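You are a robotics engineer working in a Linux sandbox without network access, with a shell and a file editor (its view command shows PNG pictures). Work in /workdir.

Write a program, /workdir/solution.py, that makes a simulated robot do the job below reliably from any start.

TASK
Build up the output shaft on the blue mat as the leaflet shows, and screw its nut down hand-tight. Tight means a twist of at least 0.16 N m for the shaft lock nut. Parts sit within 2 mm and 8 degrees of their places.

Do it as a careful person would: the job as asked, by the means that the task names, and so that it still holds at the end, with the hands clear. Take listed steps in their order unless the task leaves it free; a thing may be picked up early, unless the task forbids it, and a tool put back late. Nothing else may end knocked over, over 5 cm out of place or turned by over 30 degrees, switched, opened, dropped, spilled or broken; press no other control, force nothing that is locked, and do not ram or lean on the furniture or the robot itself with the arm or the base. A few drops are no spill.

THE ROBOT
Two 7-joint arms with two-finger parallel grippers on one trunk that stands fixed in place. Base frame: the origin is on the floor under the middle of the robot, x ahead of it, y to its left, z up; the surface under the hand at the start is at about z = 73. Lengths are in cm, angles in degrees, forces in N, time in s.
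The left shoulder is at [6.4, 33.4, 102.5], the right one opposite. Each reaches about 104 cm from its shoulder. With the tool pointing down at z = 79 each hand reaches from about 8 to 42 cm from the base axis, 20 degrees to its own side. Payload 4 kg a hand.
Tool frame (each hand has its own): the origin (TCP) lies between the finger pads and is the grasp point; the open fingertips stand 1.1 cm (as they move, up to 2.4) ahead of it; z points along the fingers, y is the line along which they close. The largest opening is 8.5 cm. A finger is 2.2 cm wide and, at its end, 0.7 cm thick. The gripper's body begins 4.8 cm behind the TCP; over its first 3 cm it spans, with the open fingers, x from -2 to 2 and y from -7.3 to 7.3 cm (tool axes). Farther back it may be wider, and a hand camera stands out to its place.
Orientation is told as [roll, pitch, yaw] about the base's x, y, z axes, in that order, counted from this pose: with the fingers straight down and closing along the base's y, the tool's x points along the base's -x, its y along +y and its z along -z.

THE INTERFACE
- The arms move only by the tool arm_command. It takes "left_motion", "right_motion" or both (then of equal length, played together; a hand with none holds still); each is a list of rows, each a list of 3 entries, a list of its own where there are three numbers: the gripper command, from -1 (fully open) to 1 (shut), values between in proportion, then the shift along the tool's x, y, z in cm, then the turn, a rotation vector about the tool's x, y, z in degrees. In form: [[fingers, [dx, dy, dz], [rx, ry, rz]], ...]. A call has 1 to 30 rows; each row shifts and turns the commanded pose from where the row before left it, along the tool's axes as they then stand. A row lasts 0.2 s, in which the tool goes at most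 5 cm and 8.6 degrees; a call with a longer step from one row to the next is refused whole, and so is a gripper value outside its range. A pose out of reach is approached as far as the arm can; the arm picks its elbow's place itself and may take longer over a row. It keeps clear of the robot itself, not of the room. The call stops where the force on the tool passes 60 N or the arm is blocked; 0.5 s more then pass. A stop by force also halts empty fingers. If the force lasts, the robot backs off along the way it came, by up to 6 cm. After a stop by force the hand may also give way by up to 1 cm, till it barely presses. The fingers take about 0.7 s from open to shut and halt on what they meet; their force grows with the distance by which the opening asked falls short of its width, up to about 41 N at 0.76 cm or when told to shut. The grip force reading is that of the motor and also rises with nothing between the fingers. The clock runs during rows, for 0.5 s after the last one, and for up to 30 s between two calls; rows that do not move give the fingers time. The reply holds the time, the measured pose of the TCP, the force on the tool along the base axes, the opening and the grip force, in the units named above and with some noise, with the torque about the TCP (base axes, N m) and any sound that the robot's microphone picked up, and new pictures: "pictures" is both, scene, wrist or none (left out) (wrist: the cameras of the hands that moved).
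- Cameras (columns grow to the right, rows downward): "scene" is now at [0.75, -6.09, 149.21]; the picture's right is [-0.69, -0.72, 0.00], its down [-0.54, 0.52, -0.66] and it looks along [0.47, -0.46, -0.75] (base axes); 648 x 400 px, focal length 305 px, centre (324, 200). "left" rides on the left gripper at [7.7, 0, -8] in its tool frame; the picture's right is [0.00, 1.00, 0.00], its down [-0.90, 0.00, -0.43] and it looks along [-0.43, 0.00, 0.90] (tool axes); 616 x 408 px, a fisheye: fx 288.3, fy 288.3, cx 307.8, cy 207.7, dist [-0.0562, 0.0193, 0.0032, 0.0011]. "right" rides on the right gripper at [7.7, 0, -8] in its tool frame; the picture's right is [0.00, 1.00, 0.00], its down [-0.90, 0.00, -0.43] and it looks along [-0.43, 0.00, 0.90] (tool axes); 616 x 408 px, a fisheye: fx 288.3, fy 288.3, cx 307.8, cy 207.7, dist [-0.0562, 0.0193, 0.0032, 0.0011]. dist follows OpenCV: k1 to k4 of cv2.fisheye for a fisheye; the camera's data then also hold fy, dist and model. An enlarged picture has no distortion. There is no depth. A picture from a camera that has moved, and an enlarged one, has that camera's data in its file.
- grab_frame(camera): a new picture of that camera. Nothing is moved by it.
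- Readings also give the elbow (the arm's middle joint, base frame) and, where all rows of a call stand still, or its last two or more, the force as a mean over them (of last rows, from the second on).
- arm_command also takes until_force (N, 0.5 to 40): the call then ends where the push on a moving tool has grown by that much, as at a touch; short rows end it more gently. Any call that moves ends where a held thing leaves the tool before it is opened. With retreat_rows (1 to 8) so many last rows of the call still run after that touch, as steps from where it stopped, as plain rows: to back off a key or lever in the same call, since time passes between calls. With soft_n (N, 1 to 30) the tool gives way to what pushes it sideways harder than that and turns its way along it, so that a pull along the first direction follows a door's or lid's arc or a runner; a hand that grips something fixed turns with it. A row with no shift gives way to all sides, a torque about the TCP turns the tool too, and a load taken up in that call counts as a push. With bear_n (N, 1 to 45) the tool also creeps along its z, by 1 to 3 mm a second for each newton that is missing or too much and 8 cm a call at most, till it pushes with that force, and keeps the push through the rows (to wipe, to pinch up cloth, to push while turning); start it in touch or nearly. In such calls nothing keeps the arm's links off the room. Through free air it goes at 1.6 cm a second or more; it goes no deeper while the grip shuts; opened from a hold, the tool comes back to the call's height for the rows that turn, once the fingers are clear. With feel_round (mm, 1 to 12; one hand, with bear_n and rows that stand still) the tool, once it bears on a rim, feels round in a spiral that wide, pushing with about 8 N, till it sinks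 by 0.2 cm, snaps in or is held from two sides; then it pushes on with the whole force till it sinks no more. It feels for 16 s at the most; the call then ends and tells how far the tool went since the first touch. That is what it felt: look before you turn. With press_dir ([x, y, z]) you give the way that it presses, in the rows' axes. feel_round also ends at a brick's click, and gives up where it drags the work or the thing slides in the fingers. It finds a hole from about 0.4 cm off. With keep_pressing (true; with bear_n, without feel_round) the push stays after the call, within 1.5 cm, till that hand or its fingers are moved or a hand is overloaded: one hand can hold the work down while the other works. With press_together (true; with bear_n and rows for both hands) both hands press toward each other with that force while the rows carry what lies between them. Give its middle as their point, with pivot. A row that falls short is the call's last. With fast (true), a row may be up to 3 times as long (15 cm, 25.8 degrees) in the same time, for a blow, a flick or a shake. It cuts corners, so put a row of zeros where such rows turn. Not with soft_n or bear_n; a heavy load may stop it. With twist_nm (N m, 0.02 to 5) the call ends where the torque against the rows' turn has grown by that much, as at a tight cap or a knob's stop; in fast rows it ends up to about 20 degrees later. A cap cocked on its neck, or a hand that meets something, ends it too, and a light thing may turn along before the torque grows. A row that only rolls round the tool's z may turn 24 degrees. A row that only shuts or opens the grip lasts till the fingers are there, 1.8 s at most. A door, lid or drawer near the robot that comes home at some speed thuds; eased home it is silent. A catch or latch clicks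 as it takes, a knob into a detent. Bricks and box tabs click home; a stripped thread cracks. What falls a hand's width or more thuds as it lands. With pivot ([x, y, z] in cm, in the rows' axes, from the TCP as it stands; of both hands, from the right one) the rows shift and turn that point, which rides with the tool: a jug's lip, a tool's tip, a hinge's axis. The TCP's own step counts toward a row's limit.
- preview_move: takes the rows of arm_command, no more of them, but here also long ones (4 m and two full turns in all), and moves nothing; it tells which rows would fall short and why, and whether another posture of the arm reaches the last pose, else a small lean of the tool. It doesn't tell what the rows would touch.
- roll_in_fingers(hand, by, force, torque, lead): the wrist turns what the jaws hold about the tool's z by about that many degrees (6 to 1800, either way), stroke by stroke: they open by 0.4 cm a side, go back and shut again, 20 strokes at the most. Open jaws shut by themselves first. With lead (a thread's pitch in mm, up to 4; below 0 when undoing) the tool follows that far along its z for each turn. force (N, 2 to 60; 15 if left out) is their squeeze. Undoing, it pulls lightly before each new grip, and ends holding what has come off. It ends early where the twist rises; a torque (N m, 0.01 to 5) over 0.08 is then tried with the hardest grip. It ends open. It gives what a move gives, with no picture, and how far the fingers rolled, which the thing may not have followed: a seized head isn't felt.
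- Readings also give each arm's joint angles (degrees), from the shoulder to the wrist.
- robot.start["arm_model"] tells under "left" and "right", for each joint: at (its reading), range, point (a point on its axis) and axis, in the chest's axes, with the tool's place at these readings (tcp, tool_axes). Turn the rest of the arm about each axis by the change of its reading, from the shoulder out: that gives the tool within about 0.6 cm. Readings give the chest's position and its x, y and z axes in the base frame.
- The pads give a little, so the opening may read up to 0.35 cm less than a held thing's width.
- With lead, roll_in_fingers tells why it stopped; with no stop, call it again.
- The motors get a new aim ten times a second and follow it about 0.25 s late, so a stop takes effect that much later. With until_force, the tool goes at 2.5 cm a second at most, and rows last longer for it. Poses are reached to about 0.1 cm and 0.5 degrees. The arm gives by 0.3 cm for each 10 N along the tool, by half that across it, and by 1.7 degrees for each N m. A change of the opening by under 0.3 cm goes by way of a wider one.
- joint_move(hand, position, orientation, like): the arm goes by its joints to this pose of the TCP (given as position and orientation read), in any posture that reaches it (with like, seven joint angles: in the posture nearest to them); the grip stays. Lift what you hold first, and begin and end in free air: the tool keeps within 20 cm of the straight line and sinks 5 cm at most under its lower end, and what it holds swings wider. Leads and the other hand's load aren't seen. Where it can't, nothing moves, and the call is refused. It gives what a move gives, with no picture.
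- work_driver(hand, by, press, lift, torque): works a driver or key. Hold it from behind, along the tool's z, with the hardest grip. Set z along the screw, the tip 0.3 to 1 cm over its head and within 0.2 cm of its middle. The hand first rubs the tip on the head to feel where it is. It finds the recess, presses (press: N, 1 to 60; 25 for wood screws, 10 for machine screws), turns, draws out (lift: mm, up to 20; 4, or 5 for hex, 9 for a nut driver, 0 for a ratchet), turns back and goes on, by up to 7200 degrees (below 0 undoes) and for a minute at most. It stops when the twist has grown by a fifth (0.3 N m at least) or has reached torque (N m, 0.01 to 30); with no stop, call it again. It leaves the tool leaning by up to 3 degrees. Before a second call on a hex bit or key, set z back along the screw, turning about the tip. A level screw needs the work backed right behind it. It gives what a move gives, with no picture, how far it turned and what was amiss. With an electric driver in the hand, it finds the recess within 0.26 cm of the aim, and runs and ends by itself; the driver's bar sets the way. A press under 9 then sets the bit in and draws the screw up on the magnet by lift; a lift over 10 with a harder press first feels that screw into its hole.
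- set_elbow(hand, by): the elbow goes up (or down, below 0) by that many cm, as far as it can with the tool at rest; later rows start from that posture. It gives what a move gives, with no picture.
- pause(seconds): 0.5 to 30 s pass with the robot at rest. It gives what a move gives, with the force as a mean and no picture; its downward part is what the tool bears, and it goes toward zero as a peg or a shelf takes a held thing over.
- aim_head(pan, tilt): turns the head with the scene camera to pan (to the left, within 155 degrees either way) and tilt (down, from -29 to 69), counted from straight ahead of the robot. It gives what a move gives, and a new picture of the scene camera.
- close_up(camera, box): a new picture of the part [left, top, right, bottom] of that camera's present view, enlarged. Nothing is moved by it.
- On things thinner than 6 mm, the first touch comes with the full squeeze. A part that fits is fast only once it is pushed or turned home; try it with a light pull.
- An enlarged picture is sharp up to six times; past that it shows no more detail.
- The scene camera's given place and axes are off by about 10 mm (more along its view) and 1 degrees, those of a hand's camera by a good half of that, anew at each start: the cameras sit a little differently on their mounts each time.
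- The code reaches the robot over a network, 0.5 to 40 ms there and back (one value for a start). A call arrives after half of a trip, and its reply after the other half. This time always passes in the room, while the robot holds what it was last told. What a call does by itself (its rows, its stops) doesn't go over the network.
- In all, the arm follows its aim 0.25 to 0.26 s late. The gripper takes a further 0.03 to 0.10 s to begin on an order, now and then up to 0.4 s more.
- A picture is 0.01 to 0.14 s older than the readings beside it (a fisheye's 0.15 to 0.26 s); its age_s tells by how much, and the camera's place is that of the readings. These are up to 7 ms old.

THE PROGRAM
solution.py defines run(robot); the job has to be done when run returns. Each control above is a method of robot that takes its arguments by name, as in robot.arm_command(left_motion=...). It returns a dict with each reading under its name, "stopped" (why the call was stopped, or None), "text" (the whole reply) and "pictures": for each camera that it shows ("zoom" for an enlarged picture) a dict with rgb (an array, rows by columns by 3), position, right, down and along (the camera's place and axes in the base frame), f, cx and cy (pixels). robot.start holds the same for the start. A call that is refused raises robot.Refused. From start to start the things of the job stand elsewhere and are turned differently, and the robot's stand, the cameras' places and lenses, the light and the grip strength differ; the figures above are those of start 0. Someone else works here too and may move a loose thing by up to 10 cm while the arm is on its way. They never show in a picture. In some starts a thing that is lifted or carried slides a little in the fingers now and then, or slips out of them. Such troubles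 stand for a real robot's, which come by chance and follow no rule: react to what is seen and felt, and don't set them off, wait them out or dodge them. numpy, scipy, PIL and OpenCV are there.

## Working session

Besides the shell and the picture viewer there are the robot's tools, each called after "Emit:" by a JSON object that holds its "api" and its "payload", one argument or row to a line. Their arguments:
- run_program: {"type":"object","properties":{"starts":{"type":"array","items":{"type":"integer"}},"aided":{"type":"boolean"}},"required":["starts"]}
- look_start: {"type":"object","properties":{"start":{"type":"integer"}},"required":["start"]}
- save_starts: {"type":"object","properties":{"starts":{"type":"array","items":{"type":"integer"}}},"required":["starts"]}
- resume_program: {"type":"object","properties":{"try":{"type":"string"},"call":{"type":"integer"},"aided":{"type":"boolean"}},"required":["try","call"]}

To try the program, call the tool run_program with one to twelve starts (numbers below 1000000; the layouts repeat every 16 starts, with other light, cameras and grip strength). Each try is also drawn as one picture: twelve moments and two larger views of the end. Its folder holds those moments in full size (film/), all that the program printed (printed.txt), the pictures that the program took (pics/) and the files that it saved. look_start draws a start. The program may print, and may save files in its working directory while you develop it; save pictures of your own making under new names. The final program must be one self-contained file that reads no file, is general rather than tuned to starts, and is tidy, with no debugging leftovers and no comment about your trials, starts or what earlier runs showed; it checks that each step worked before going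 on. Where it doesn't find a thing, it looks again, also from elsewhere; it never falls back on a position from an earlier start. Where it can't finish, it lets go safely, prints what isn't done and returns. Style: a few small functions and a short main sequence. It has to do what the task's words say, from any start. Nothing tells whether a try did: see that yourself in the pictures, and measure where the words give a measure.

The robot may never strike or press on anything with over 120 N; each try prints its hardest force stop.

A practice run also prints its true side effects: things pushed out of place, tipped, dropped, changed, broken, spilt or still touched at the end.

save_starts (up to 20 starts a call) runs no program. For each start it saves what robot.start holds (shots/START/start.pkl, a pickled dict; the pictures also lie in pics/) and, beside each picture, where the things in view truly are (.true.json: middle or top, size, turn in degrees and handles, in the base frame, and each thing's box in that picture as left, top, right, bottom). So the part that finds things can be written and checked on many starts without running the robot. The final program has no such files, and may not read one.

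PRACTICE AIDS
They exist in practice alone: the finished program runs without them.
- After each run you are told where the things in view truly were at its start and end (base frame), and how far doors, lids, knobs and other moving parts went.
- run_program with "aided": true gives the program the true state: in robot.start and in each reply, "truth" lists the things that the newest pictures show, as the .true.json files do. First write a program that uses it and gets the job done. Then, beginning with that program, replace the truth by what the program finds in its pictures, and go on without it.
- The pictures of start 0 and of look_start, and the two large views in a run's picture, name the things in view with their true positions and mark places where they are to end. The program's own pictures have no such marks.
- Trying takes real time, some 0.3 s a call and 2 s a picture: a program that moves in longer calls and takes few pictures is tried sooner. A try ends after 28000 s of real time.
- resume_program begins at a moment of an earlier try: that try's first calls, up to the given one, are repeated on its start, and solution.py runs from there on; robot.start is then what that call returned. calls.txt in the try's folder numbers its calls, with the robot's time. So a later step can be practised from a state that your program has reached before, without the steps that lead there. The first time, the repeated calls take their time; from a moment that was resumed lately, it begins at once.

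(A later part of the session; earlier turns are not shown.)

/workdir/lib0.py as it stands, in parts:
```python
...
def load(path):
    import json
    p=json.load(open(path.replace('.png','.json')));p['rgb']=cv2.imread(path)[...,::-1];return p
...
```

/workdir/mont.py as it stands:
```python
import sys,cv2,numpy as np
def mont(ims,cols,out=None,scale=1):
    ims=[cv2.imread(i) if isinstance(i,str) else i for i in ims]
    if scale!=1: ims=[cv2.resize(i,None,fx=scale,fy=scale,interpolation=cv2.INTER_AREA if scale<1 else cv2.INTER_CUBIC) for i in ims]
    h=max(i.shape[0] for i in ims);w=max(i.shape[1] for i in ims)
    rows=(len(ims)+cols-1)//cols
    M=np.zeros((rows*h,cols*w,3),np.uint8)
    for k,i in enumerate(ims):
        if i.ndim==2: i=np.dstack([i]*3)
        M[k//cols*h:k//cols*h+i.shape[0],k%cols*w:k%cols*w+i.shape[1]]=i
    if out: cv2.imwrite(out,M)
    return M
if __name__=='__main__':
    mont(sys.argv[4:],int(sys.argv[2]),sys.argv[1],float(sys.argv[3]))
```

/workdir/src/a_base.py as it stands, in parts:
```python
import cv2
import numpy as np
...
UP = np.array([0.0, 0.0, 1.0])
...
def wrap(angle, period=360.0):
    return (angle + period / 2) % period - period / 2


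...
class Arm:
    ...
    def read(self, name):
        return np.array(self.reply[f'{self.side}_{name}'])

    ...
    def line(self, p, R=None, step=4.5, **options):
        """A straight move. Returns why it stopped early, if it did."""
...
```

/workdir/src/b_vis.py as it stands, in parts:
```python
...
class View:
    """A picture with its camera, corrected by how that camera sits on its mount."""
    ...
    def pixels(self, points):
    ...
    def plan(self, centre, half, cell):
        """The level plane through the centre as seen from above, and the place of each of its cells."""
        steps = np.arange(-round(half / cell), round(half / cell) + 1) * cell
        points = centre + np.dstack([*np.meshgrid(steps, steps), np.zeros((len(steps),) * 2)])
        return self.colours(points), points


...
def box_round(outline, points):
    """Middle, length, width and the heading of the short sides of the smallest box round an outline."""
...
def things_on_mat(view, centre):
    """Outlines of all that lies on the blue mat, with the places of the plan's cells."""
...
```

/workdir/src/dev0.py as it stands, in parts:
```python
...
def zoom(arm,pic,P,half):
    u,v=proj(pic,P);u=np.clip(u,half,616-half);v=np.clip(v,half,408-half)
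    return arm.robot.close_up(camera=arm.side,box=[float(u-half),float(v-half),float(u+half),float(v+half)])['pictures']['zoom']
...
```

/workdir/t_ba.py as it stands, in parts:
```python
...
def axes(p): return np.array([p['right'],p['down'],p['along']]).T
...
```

View /workdir/v/a.png

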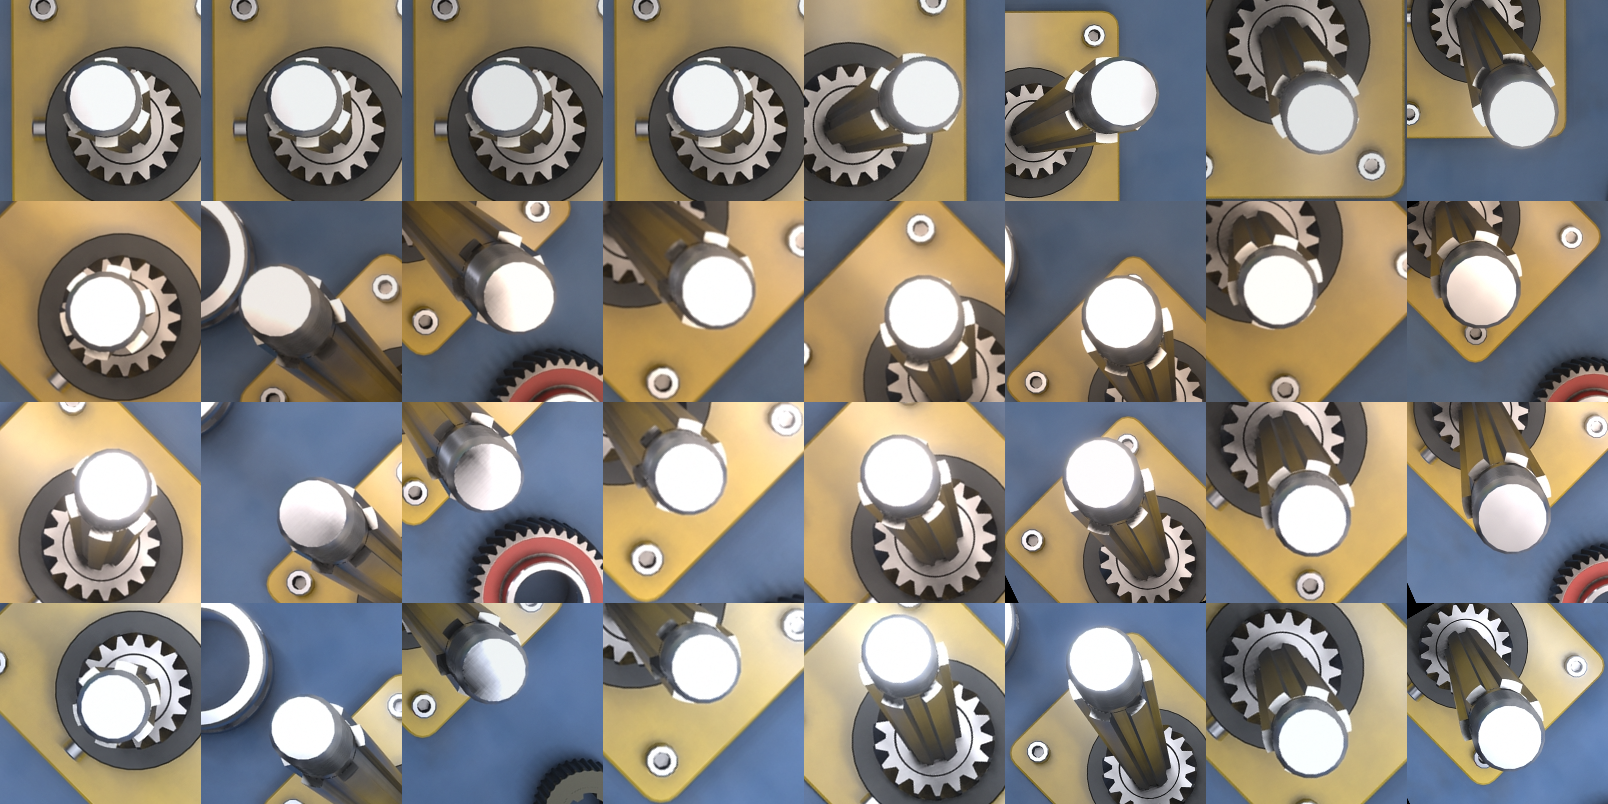

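```bash
cd /workdir; cat >> src/b_vis.py <<'E'


def radii(half, cell):
    steps = np.arange(-round(half / cell), round(half / cell) + 1) * cell
    return steps[None] + 1j * steps[:, None]


def find_shaft_end(view, guess, reach):
    """The bright disc inside the shaft's dark chamfer, on the level of the guess, and its contrast."""
    cell = 0.015
    image, points = view.plan(guess, reach + 1, cell)
    grey, r = image.mean(2), abs(radii(0.9, cell))
    near = np.linalg.norm(points - guess, axis=2) < reach
    best = -1, None
    for radius in (0.62, 0.64, 0.66, 0.68, 0.70):
        inner, outer = (r > radius - 0.1) & (r <= radius), (r > radius) & (r < radius + 0.08)
        contrast = cv2.filter2D(grey, -1, inner / inner.sum() - outer / outer.sum()) * near
        if contrast.max() > best[0]:
            best = contrast.max(), points[np.unravel_index(contrast.argmax(), contrast.shape)]
    return best


def fit_mount(sightings, tip):
    """The camera's correction and the shaft's end that agree best with (picture, pixel) sightings, and the misses."""
    def misses(x):
        views = [View(picture, x[:6]) for picture, _ in sightings]
        return np.array([(v.pixels(x[6:]) - pixel) * ((x[6:] - v.eye) @ v.axes[:, 2]) / v.data['f']
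                         for v, (_, pixel) in zip(views, sightings)])

    def errors(x):
        return np.r_[misses(x).ravel() / 0.03, x[:6] / 0.6, (x[6:] - tip) / 2]

    x = least_squares(errors, np.r_[np.zeros(6), tip], loss='soft_l1', f_scale=2).x
    return x[:6], x[6:], np.linalg.norm(misses(x), axis=1)
E
cat > t_tip.py <<'E'
exec(open('src/a_base.py').read());exec(open('src/b_vis.py').read())
from lib0 import load
from mont import mont
import glob,pickle
np.set_printoptions(suppress=True,precision=3,linewidth=200)
for s in(1,4,12,14):
    T=np.array([69.4,-2,95.75] if s==1 else [47.8,-50.5,95.75])
    fs=sorted(glob.glob(f'runs/019_start{s}/pics/*zoom.png'));S=[]
    for f in [fs[0]]+(fs[-8:] if s!=1 else fs[-4:]):
        p=load(f);v=View(p);c,P=find_shaft_end(v,T,1.5);S.append((p,v.pixels(P)));print(round(c),end=' ')
    m,t,e=fit_mount(S,T);print('\n',s,m,t,e)
    print('  lean only',*fit_mount(S[:1]+S[-4:],T))
    pickle.dump((m,t),open(f'v/cal{s}.pkl','wb'))
E
python3 t_tip.py
```

```text
138 105 128 92 102 
 1 [-0.144 -0.061 -0.538 -0.3    0.172 -0.17 ] [69.512 -1.97  96.235] [0.002 0.002 0.003 0.008 0.008]
  lean only [-0.144 -0.061 -0.538 -0.3    0.172 -0.17 ] [69.512 -1.97  96.235] [0.002 0.002 0.003 0.008 0.008]
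132 13 125 119 118 103 120 132 126 
 4 [ 0.206 -0.211  0.598 -0.061  0.279 -0.074] [ 47.728 -50.535  95.673] [0.011 0.444 0.047 0.028 0.014 0.013 0.032 0.003 0.009]
  lean only [ 0.183 -0.138  0.542  0.094  0.317 -0.119] [ 47.72  -50.53   95.464] [0.001 0.013 0.014 0.009 0.01 ]
72 20 98 85 101 85 99 124 106 
 12 [ 0.086  0.385 -0.191 -0.094 -0.024 -0.107] [ 47.768 -50.63   95.703] [0.008 0.431 0.03  0.027 0.01  0.017 0.013 0.009 0.019]
  lean only [ 0.099  0.302 -0.172 -0.234 -0.053 -0.066] [ 47.763 -50.627  95.89 ] [0.001 0.004 0.004 0.002 0.003]
129 17 128 80 102 62 96 124 122 
 14 [ 0.163  0.358 -1.459 -0.091  0.537  0.507] [ 47.683 -50.632  95.66 ] [0.028 0.38  0.025 0.054 0.014 0.014 0.019 0.016 0.024]
  lean only [ 0.211  0.157 -1.175 -0.492  0.346  0.384] [ 47.696 -50.616  96.27 ] [0.006 0.022 0.019 0.014 0.012]
```

```bash
cd /workdir; cat > dv.py <<'E'
exec(open('/workdir/src/a_base.py').read());exec(open('/workdir/src/b_vis.py').read())
from lib0 import load
from mont import mont
import glob,pickle,json
np.set_printoptions(suppress=True,precision=3,linewidth=200)
def truth(s):
    th={}
    for f in glob.glob(f'/workdir/shots/{s%16}/pics/*.true.json'):
        for t in json.load(open(f))['things']: th[tuple(t['centre'])]=t
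    return list(th.values())
def bgr(im): return np.ascontiguousarray(np.clip(im,0,255)[...,::-1].astype(np.uint8))
def bestview(views,P):
    return min(views,key=lambda v:np.abs(v.pixels(np.array(P))-np.array(v.rgb.shape[1::-1])/2).max())
E
cat > t_parts.py <<'E'
from dv import *
rows=[]
for s in(1,4,12,14):
    m,t=pickle.load(open(f'v/cal{s}.pkl','rb'));V=[View(load(f),m) for f in sorted(glob.glob(f'runs/019_start{s}/pics/*zoom.png'))[1:-8]]
    seen=set();r=[]
    for u in truth(s):
        if u['name'] in seen: continue
        seen.add(u['name']);P=np.r_[u['centre'][:2],u['foot_top_z'][1]];r.append(bgr(bestview(V,P).plan(P,3.3,.03)[0]))
    rows.append(r)
mont([r[k] for r in rows for k in range(7)],7,'v/a.png');mont([r[k] for r in rows for k in range(7,13)],6,'v/b.png')
E
python3 t_parts.py
```

```text
(no output)
```

View /workdir/v/a.png

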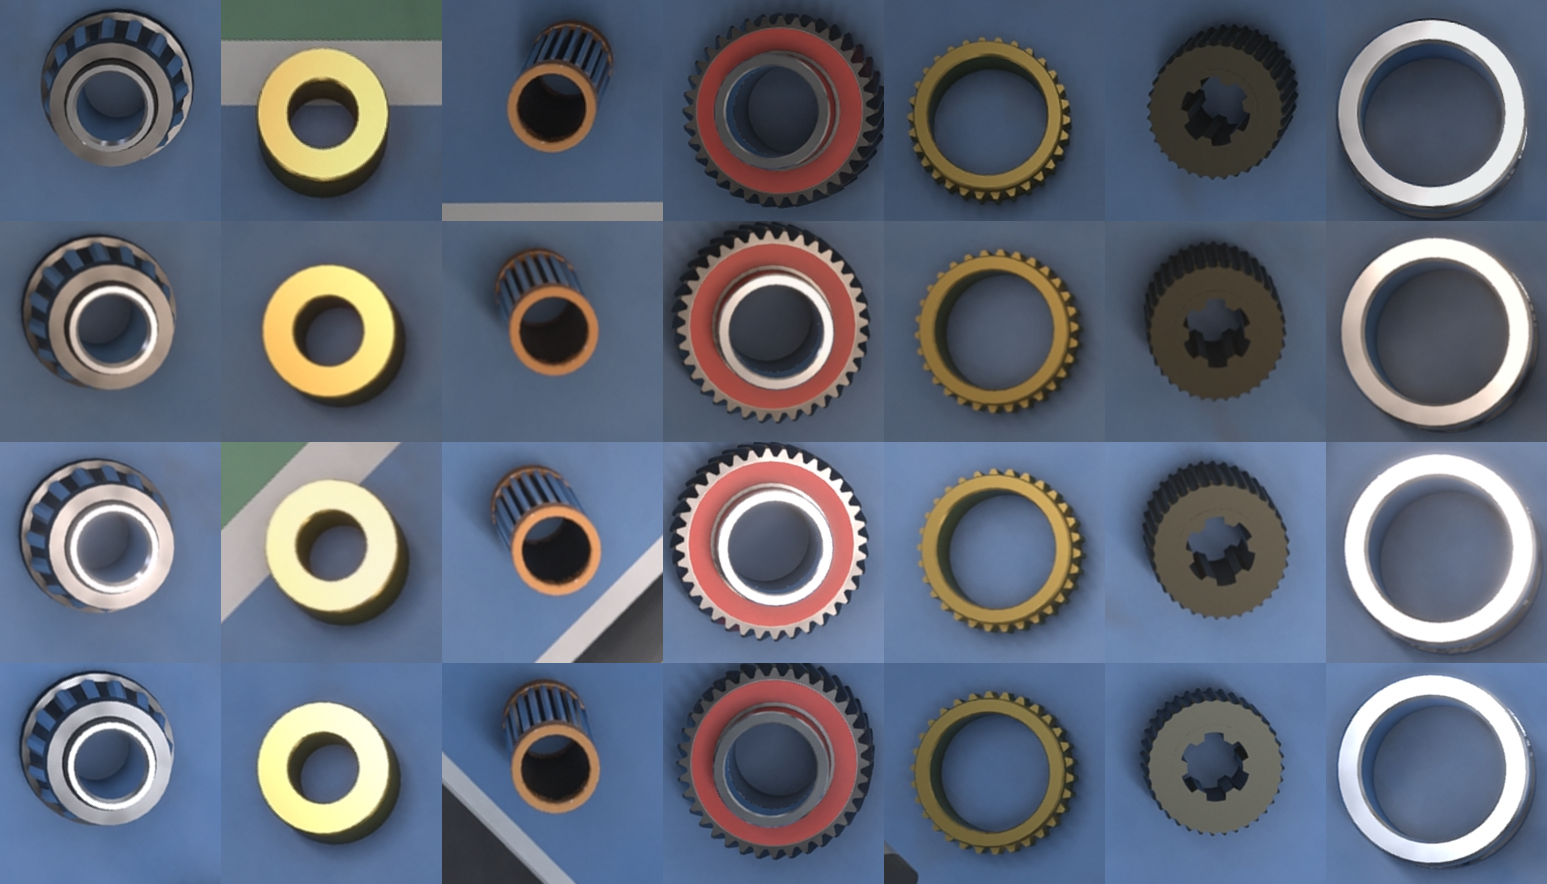

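View /workdir/v/b.png

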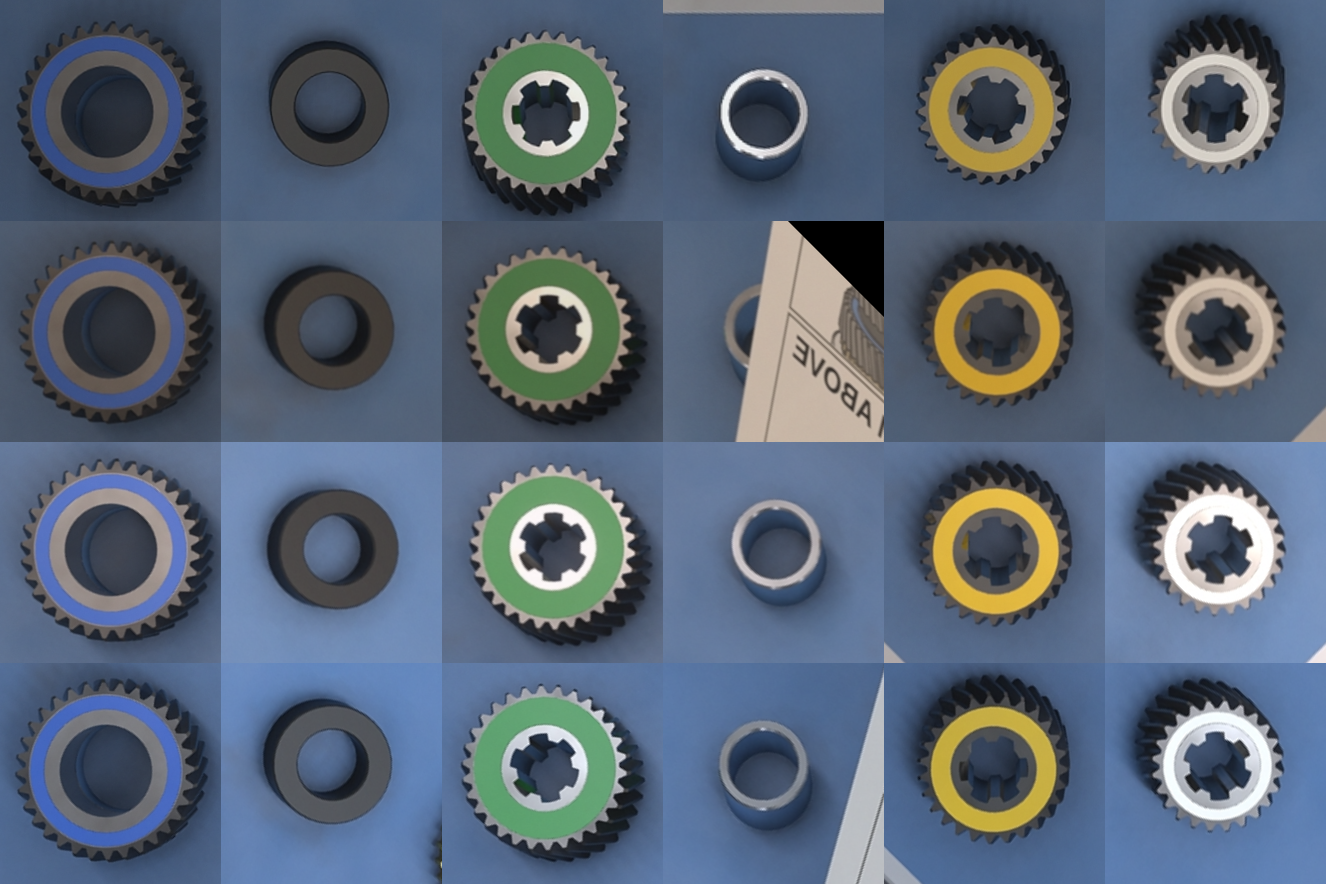

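```bash
cd /workdir; cat >> src/b_vis.py <<'E'


def edge_field(image, cell):
    """Edge strength, evened out locally, with twice the edge's direction as its phase."""
    smooth = cv2.GaussianBlur(np.sqrt(image), (0, 0), 0.025 / cell)
    slope = (np.gradient(smooth, axis=1) + 1j * np.gradient(smooth, axis=0)) / cell
    power = (abs(slope) ** 2).sum(2)
    return (slope ** 2).sum(2) / (0.5 * power + cv2.GaussianBlur(power, (0, 0), 0.12 / cell) + 8)
E
cat > t_prof.py <<'E'
from dv import *
from scipy.optimize import minimize
import collections
th=np.linspace(0,2*np.pi,120,endpoint=False);rs=np.arange(.6,3.2,.02)
def prof(E,c,cell):
    z=(c[0]+1j*c[1]+rs[:,None]*np.exp(1j*th))/cell+E.shape[0]//2*(1+1j)
    return (map_coordinates(E,[z.imag,z.real],order=1)*np.exp(-2j*th)).real.mean(1)
P_=collections.defaultdict(list)
for s in(1,4,12,14):
    m,t=pickle.load(open(f'v/cal{s}.pkl','rb'));V=[View(load(f),m) for f in sorted(glob.glob(f'runs/019_start{s}/pics/*zoom.png'))[1:-8]]
    for u in truth(s):
        P=np.r_[u['centre'][:2],74.4 if 'red' in u['name'] else u['foot_top_z'][1]];im,pts=bestview(V,P).plan(P,4,.025);E=edge_field(im,.025)
        f=lambda c:-(np.maximum(prof(E,c,.025),0)**3).sum()
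        c=min(([x,y] for x in np.arange(-.4,.41,.08) for y in np.arange(-.4,.41,.08)),key=f);c=minimize(f,c,method='Nelder-Mead',options=dict(xatol=.005,initial_simplex=np.array(c)+[[0,0],[.04,0],[0,.04]])).x
        P_[u['name']].append(prof(E,c,.025))
ims=[]
for k,v in P_.items():
    v=np.array(v);m=np.median(v,0);print(k,[(round(rs[i],2),round(m[i],2)) for i in range(1,len(m)-1) if m[i]>.3 and m[i]>=m[i-1] and m[i]>m[i+1]])
    im=np.full((200,520,3),255,np.uint8)
    for r in np.arange(1,3.1,.5): cv2.line(im,(int((r-.6)*200),0),(int((r-.6)*200),200),(200,200,200))
    for p in v: cv2.polylines(im,[np.c_[(rs-.6)*200,170-p*150].astype(np.int32)],False,(0,0,0))
    cv2.putText(im,k,(3,14),0,.5,(0,0,255));ims.append(im)
mont(ims,3,'v/a.png')
E
python3 t_prof.py | sed 's/np.float64//g'
```

```text
shaft bearing cone [((1.06), (0.68)), ((1.22), (0.64)), ((1.42), (0.87)), ((1.86), (1.27))]
bronze thrust ring [((1.08), (1.22)), ((1.96), (1.24))]
needle cage [((1.02), (1.21)), ((1.32), (1.09))]
red-marked gear [((1.42), (1.16)), ((1.76), (1.03)), ((1.92), (0.37)), ((2.36), (0.35))]
brass synchro ring [((1.34), (0.33)), ((1.82), (1.16)), ((2.2), (0.88))]
dark synchro hub [((0.82), (0.31)), ((1.04), (0.61)), ((1.98), (0.7))]
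grooved shift sleeve [((2.1), (0.36)), ((2.24), (1.27)), ((2.82), (1.31))]
blue-marked gear [((1.38), (1.39)), ((1.84), (1.27)), ((2.3), (0.96))]
wide black distance ring [((0.64), (0.31)), ((1.06), (1.09)), ((1.78), (1.11)), ((2.14), (0.31))]
green-marked gear [((0.82), (0.41)), ((1.04), (0.63)), ((1.3), (1.27)), ((2.12), (0.74))]
bright distance collar [((1.06), (1.1)), ((1.32), (1.06))]
yellow-marked gear [((0.82), (0.42)), ((1.04), (0.53)), ((1.3), (1.31)), ((1.88), (1.24))]
white-marked gear [((0.82), (0.39)), ((1.04), (0.64)), ((1.32), (1.1)), ((1.62), (0.97))]
```

View /workdir/v/a.png

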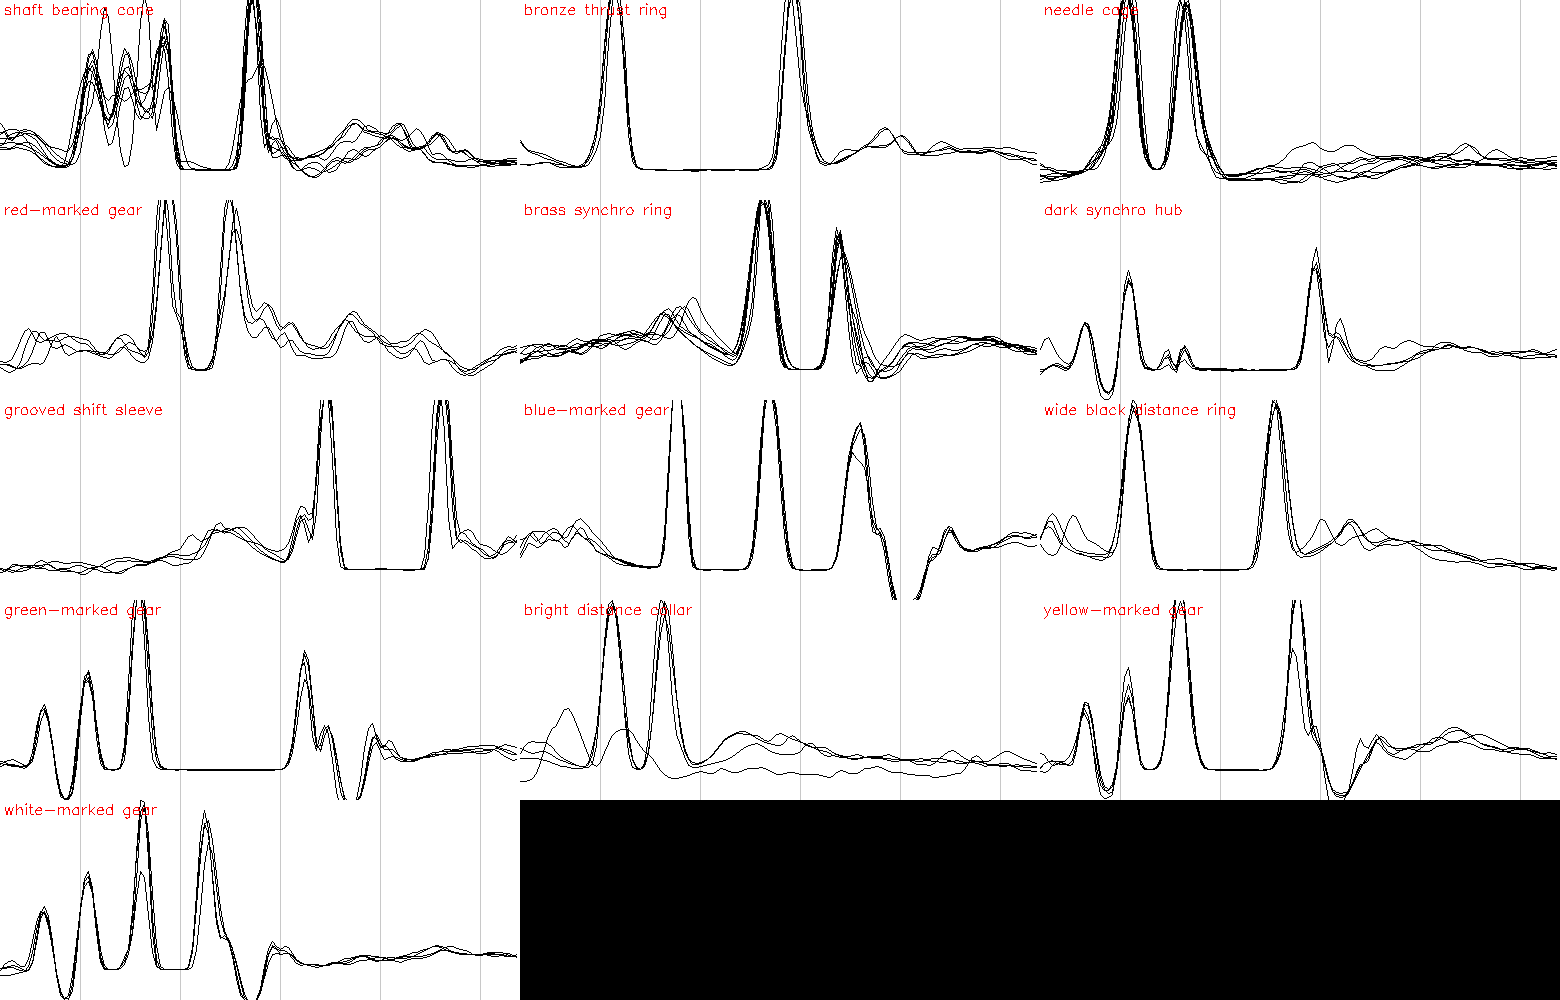

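```bash
cd /workdir; cat > src/a_parts.py <<'E'


class Kind(NamedTuple):
    """A part: its size, the circles that show from above as (radius, height, strength), and its top's warmth."""
    name: str
    width: float
    height: float
    circles: tuple
    warmth: float = 0.0
    sixfold: tuple = ()   # two radii between which its edge steps six times round


def flat(height, *edges):
    return tuple((radius, height, strength) for radius, strength in edges)


SPLINE = (0.82, 0.4), (0.92, -0.2), (1.04, 0.6)
CONE = Kind('bearing cone', 4.3, 1.7, flat(1.7, (1.06, 0.7), (1.24, 0.6)) + flat(1.55, (1.42, 0.9), (1.86, 1.2)))
BRONZE = Kind('bronze thrust ring', 4.0, 0.8, flat(0.8, (1.08, 1.2), (1.96, 1.2)), 0.8)
CAGE = Kind('needle cage', 2.7, 2.2, flat(2.2, (1.03, 1.2), (1.32, 1.1)), 0.8)
RED = Kind('red-marked gear', 6.0, 2.2, flat(2.2, (1.4, 1.2), (1.73, 1.0)) + flat(1.4, (1.9, 0.0), (2.53, 0.9)), 0.8)
BRASS = Kind('brass synchro ring', 4.9, 0.8, flat(0.8, (1.82, 1.2), (2.2, 0.9)), 0.9)
HUB = Kind('dark synchro hub', 4.2, 1.6, flat(1.6, *SPLINE, (1.98, 0.7)), 0.3, (1.04, 0.82))
SLEEVE = Kind('shift sleeve', 5.8, 1.6, flat(1.6, (2.24, 1.3), (2.82, 1.3)))
BLUE = Kind('blue-marked gear', 5.5, 2.2, flat(2.2, (1.38, 1.3), (1.84, 1.3), (2.3, 1.0)), -0.7)
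BLACK = Kind('black distance ring', 3.6, 0.8, flat(0.8, (1.06, 1.1), (1.78, 1.1)))
GREEN = Kind('green-marked gear', 5.1, 1.4, flat(1.4, *SPLINE, (1.3, 1.3), (2.12, 0.8)), 0.0, (1.04, 0.82))
COLLAR = Kind('bright distance collar', 2.7, 1.1, flat(1.1, (1.06, 1.1), (1.32, 1.1)))
YELLOW = Kind('yellow-marked gear', 4.6, 1.4, flat(1.4, *SPLINE, (1.3, 1.3), (1.88, 1.2)), 1.1, (1.04, 0.82))
WHITE = Kind('white-marked gear', 4.1, 1.4, flat(1.4, *SPLINE, (1.31, 1.1), (1.62, 1.0)), 0.0, (1.04, 0.82))
NUT = Kind('lock nut', 3.0, 1.3, flat(1.3, (0.88, 0.9), (1.48, 0.6), (1.6, 0.3)), 0.3, (1.47, 1.65))

# The leaflet's steps: each part, and how high above the mat its underside comes to rest.
STEPS = [(CONE, 4.0), (BRONZE, 5.7), (CAGE, 6.5), (RED, 6.5), (BRASS, 7.9), (HUB, 8.7), (SLEEVE, 8.7), (CAGE, 10.3),
         (BRASS, 10.3), (BLUE, 10.3), (BLACK, 12.5), (GREEN, 13.3), (COLLAR, 14.7), (YELLOW, 15.8), (WHITE, 17.2),
         (CONE, 18.6), (BRONZE, 20.3), (NUT, 21.2)]
KINDS = list(dict.fromkeys(kind for kind, _ in STEPS))
E
sed -i 's/^import cv2/from typing import NamedTuple\n\nimport cv2/' src/a_base.py
cat >> src/b_vis.py <<'E'


class Patch:
    """A close view of one spot, in which round parts are matched by their circles."""
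    CELL = 0.025
    ROUND = np.exp(2j * np.pi * np.arange(72) / 72)

    def __init__(self, view, centre, reach):
        self.eye, self.centre, self.reach = view.eye, centre, reach
        self.image, _ = view.plan(centre, reach + 4, self.CELL)
        self.edges = edge_field(self.image, self.CELL)

    def sample(self, field, points):
        points = self.eye + (points - self.eye) * (self.centre[2] - self.eye[2]) / (points[..., 2:] - self.eye[2])
        cells = np.clip(np.rint((points - self.centre) / self.CELL).astype(int) + len(field) // 2, 0, len(field) - 1)
        return field[cells[..., 1], cells[..., 0]]

    def circle(self, field, feet, radius, height, axes=np.eye(3)):
        rim = np.c_[radius * self.ROUND.real, radius * self.ROUND.imag, np.full(len(self.ROUND), height)]
        return self.sample(field, feet[..., None, :] + rim @ axes.T)

    def rim_edges(self, feet, radius, height, axes=np.eye(3)):
        return (self.circle(self.edges, feet, radius, height, axes) / self.ROUND ** 2).real

    def gain(self, kind, feet, axes=np.eye(3)):
        """How much of the edges is explained by such a part with the middle of its underside at each of the feet."""
        return sum(strength * (2 * self.rim_edges(feet, radius, height, axes).mean(-1) - strength)
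                   for radius, height, strength in kind.circles)

    def place(self, kind, guess, reach, axes=np.eye(3)):
        """The best place for such a part within reach of the guess, and its gain there."""
        for half, step in ((reach, 0.08), (0.08, 0.016)):
            shifts = radii(half, step).ravel()
            shifts = shifts[abs(shifts) <= half]
            feet = guess + np.c_[shifts.real, shifts.imag, np.zeros(len(shifts))]
            gains = self.gain(kind, feet, axes)
            guess = feet[gains.argmax()]
        return guess, gains.max()

    def warmth(self, kind, foot):
        """How much more red than blue the part's top is, with the mat taken as the measure of the light."""
        (inner, _, _), (outer, height, _) = kind.circles[-2:]
        top = np.median(self.circle(self.image, foot, (inner + outer) / 2, height), 0) + 5
        mat = np.median(self.image[::8, ::8], (0, 1)) + 5
        return np.log(top[0] / top[2]) - np.log(mat[0] / mat[2]) - 0.5

    def phase(self, kind, foot, axes=np.eye(3)):
        """The heading of a spline groove, or of a flat of the nut."""
        inner, outer = (self.rim_edges(foot, radius, kind.height, axes) for radius in kind.sixfold)
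        return np.degrees(np.angle(((inner - outer) * self.ROUND ** 6).sum())) / 6
E
sed -i "s#exec(open('/workdir/src/b_vis.py').read())#exec(open('/workdir/src/a_parts.py').read());exec(open('/workdir/src/b_vis.py').read())#" dv.py
cat >> dv.py <<'E'
def kind_of(n): return {'shaft bearing cone':CONE,'grooved shift sleeve':SLEEVE,'wide black distance ring':BLACK,'shaft lock nut':NUT}.get(n) or [k for k in KINDS if k.name==n][0]
def norm(k): return sum(c[2]**2 for c in k.circles)
E
cat > t_cls.py <<'E'
from dv import *
import time
NU={1:(77.8,7.3),4:(58.5,-47.5),12:(59.4,-50),14:(60,-44.2)}
for s in(1,4,12,14):
    m,t=pickle.load(open(f'v/cal{s}.pkl','rb'));V=[View(load(f),m) for f in sorted(glob.glob(f'runs/019_start{s}/pics/*zoom.png'))[1:-8]]
    ov=View(load(sorted(glob.glob(f'runs/019_start{s}/pics/*right.png'))[1]),m);os_,pts=things_on_mat(ov,np.r_[t[:2],73.5]);th=truth(s)
    for o in os_:
        c,l,w,_=box_round(o,pts)
        if l>9: continue
        t0=time.time();P=Patch(bestview(V,c),c+UP*.7,2);r=[]
        for k in KINDS:
            f,g=P.place(k,np.r_[c[:2],73],2);r.append((g,k,f))
        r.sort(key=lambda x:-x[0]);u=min(th,key=lambda u:np.linalg.norm(u['centre'][:2]-c[:2]));g,k,f=r[0];d=f[:2]-u['centre'][:2]
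        print(s,'%-12s'%(u['name'][:12] if np.linalg.norm(d)<3 else '?'),'%-12s g %.2f q %.2f w %.2f'%(k.name[:12],g,g/norm(k),P.warmth(k,f)),'| %-8s %.2f'%(r[1][1].name[:8],r[1][0]),d if np.linalg.norm(d)<3 else f,'%.1f'%wrap(P.phase(k,f)-u['yaw'],60) if k.sixfold else '','%.1fs'%(time.time()-t0))
E
python3 t_cls.py | sort -k2,3 -s
```

```text
1 ?            bronze thrus g 2.00 q 0.69 w 0.65 | dark syn 1.55 [ 60.694 -33.567  73.   ]  0.6s
4 ?            bronze thrus g 1.95 q 0.68 w 0.63 | dark syn 1.62 [ 16.715 -61.303  73.   ]  0.6s
12 ?            bronze thrus g 2.16 q 0.75 w 0.63 | dark syn 1.59 [ 17.201 -68.104  73.   ]  0.5s
14 ?            bronze thrus g 2.45 q 0.85 w 0.65 | dark syn 1.69 [ 18.765 -65.686  73.   ]  0.6s
1 ?            lock nut     g 1.49 q 1.19 w -0.31 | dark syn -0.08 [77.719  7.326 73.   ] -22.5 0.6s
4 ?            lock nut     g 1.49 q 1.18 w -0.25 | dark syn -0.02 [ 61.363 -47.867  73.   ] 16.0 0.5s
12 ?            lock nut     g 1.36 q 1.08 w -0.17 | dark syn -0.00 [ 59.104 -49.682  73.   ] 4.3 0.6s
14 ?            lock nut     g -0.36 q -0.28 w -0.47 | dark syn -0.75 [ 49.386 -23.247  73.   ] 15.7 0.5s
14 ?            lock nut     g 1.41 q 1.12 w -0.21 | dark syn -0.01 [ 61.955 -43.737  73.   ] -28.5 0.6s
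14 ?            lock nut     g -0.56 q -0.45 w -0.64 | dark syn -0.63 [ 23.164 -49.324  73.   ] -8.3 0.6s
1 blue-marked  blue-marked  g 4.58 q 1.05 w -0.90 | bearing  2.37 [-0.097  0.045]  0.6s
4 blue-marked  blue-marked  g 4.23 q 0.97 w -0.86 | bearing  2.19 [-0.048  0.022]  0.5s
12 blue-marked  blue-marked  g 4.04 q 0.92 w -0.85 | bearing  2.46 [ 0.013 -0.068]  0.5s
14 blue-marked  blue-marked  g 4.53 q 1.03 w -0.91 | bearing  2.35 [-0.146 -0.078]  0.6s
1 brass synchr brass synchr g 2.45 q 1.09 w 0.51 | black di 0.21 [-0.086 -0.07 ]  0.6s
1 brass synchr brass synchr g 2.20 q 0.98 w 0.69 | black di 0.51 [-0.204  0.144]  0.6s
4 brass synchr brass synchr g 1.80 q 0.80 w 0.72 | dark syn 0.31 [ 0.096 -0.083]  0.5s
4 brass synchr brass synchr g 2.24 q 1.00 w 0.66 | black di 0.27 [-0.022 -0.044]  0.6s
12 brass synchr brass synchr g 1.81 q 0.80 w 0.72 | dark syn 0.39 [ 0.151 -0.137]  0.6s
12 brass synchr brass synchr g 2.14 q 0.95 w 0.64 | black di 0.44 [ 0.052 -0.098]  0.6s
14 brass synchr brass synchr g 2.55 q 1.13 w 0.46 | dark syn 0.22 [ 0.031 -0.255]  0.5s
14 brass synchr brass synchr g 2.21 q 0.98 w 0.68 | red-mark 0.53 [-0.151 -0.025]  0.5s
1 bright dista bright dista g 2.41 q 1.00 w -0.05 | green-ma 1.58 [-0.28   0.086]  0.6s
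12 bright dista bright dista g 2.53 q 1.04 w -0.04 | needle c 2.12 [ 0.077 -0.267]  0.5s
14 bright dista bright dista g 2.42 q 1.00 w -0.02 | needle c 2.05 [-0.292 -0.251]  0.6s
1 bronze thrus bronze thrus g 2.89 q 1.00 w 0.46 | dark syn 1.06 [-0.268  0.094]  0.6s
4 bronze thrus bronze thrus g 3.08 q 1.07 w 0.48 | dark syn 1.62 [-0.085 -0.016]  0.6s
12 bronze thrus bronze thrus g 3.00 q 1.04 w 0.10 | dark syn 1.48 [-0.001 -0.216]  0.5s
14 bronze thrus bronze thrus g 3.48 q 1.21 w 0.29 | dark syn 1.31 [-0.246 -0.161]  0.5s
1 dark synchro dark synchro g 0.97 q 0.92 w 0.21 | lock nut -0.61 [0.008 0.027] -1.0 0.6s
4 dark synchro dark synchro g 0.87 q 0.83 w 0.18 | lock nut -0.60 [0.027 0.046] 0.1 0.6s
12 dark synchro dark synchro g 1.00 q 0.95 w 0.17 | lock nut -0.65 [ 0.145 -0.038] -0.4 0.6s
14 dark synchro dark synchro g 1.10 q 1.05 w 0.13 | lock nut -0.55 [-0.02 -0.21] -0.3 0.5s
1 green-marked green-marked g 2.80 q 0.97 w -0.10 | bright d 1.23 [-0.203  0.087] 0.2 0.6s
4 green-marked green-marked g 2.84 q 0.98 w -0.09 | bright d 1.54 [-0.105 -0.059] -0.1 0.6s
12 green-marked green-marked g 2.88 q 0.99 w -0.10 | bright d 1.60 [ 0.017 -0.152] 0.3 0.5s
14 green-marked green-marked g 2.59 q 0.90 w -0.13 | bright d 1.51 [-0.233 -0.16 ] -0.5 0.6s
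1 grooved shif shift sleeve g 2.32 q 0.69 w -0.08 | brass sy -0.04 [-0.154  0.077]  0.6s
4 grooved shif shift sleeve g 3.44 q 1.02 w -0.12 | dark syn -0.13 [-0.046  0.014]  0.6s
12 grooved shif shift sleeve g 3.42 q 1.01 w -0.12 | brass sy 0.01 [ 0.061 -0.126]  0.6s
14 grooved shif shift sleeve g 3.52 q 1.04 w 0.02 | brass sy 0.02 [-0.135 -0.129]  0.6s
1 needle cage  needle cage  g 2.91 q 1.10 w 0.76 | bright d 2.15 [-0.023 -0.082]  0.6s
1 needle cage  bright dista g 2.78 q 1.15 w 0.29 | needle c 2.59 [-0.072 -0.503]  0.6s
4 needle cage  needle cage  g 2.61 q 0.99 w 0.74 | bright d 1.77 [ 0.037 -0.008]  0.6s
4 needle cage  needle cage  g 2.60 q 0.98 w 0.53 | bright d 1.90 [-0.044 -0.093]  0.6s
12 needle cage  needle cage  g 2.59 q 0.98 w 0.70 | bright d 1.81 [ 0.131 -0.056]  0.6s
12 needle cage  needle cage  g 2.84 q 1.07 w 0.58 | bright d 1.87 [ 0.088 -0.184]  0.5s
14 needle cage  needle cage  g 2.85 q 1.08 w 0.77 | bright d 2.11 [ 0.088 -0.136]  0.5s
14 needle cage  needle cage  g 2.55 q 0.96 w 0.05 | bright d 2.48 [-0.268 -0.184]  0.6s
1 red-marked g red-marked g g 3.21 q 0.99 w 0.78 | blue-mar 0.62 [-0.042  0.032]  0.6s
4 red-marked g red-marked g g 3.21 q 0.99 w 0.61 | black di 0.44 [0.089 0.01 ]  0.5s
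12 red-marked g red-marked g g 3.32 q 1.02 w 0.54 | bearing  0.41 [ 0.056 -0.133]  0.6s
14 red-marked g red-marked g g 3.09 q 0.95 w 0.74 | bearing  0.92 [-0.051 -0.128]  0.6s
1 shaft bearin bearing cone g 3.13 q 1.01 w 0.05 | blue-mar 1.51 [ 0.01  -0.121]  0.6s
1 shaft bearin bearing cone g 2.67 q 0.86 w -0.00 | blue-mar 1.86 [-0.242  0.084]  0.6s
4 shaft bearin bearing cone g 2.99 q 0.96 w 0.05 | yellow-m 1.62 [ 0.065 -0.089]  0.6s
4 shaft bearin bearing cone g 2.40 q 0.78 w 0.00 | yellow-m 1.75 [-0.051 -0.042]  0.5s
12 shaft bearin bearing cone g 2.75 q 0.89 w 0.02 | yellow-m 1.61 [ 0.081 -0.153]  0.6s
12 shaft bearin bearing cone g 2.57 q 0.83 w -0.04 | blue-mar 1.95 [ 0.098 -0.126]  0.5s
14 shaft bearin bearing cone g 3.09 q 1.00 w 0.02 | blue-mar 1.40 [ 0.001 -0.262]  0.5s
14 shaft bearin bearing cone g 2.55 q 0.82 w -0.02 | blue-mar 2.05 [-0.123 -0.15 ]  0.6s
1 white-marked white-marked g 3.22 q 1.16 w 0.04 | bright d 1.47 [ 0.005 -0.062] -0.1 0.7s
4 white-marked white-marked g 2.71 q 0.98 w 0.05 | bright d 1.29 [0.12  0.021] -0.2 0.6s
12 white-marked white-marked g 1.30 q 0.47 w -0.05 | dark syn 0.44 [ 0.109 -0.096] -0.3 0.5s
14 white-marked white-marked g 2.85 q 1.03 w 0.05 | bright d 1.47 [ 0.069 -0.219] -0.5 0.5s
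1 wide black d black distan g 2.76 q 1.14 w -0.02 | dark syn 0.94 [-0.047 -0.061]  0.6s
4 wide black d black distan g 2.52 q 1.04 w 0.02 | dark syn 0.58 [ 0.108 -0.02 ]  0.6s
12 wide black d black distan g 2.43 q 1.00 w 0.01 | dark syn 0.63 [ 0.252 -0.089]  0.6s
14 wide black d black distan g 2.74 q 1.13 w -0.02 | dark syn 0.58 [ 0.066 -0.256]  0.5s
1 yellow-marke yellow-marke g 2.34 q 0.64 w 0.97 | bright d 1.40 [-0.09  -0.014] -0.6 0.6s
4 yellow-marke yellow-marke g 3.58 q 0.97 w 1.15 | bright d 1.21 [0.087 0.025] -0.3 0.6s
12 yellow-marke yellow-marke g 3.92 q 1.06 w 1.09 | bright d 1.46 [ 0.037 -0.04 ] -0.2 0.6s
14 yellow-marke yellow-marke g 3.94 q 1.07 w 1.18 | green-ma 1.29 [-0.024 -0.119] 0.6 0.6s
```

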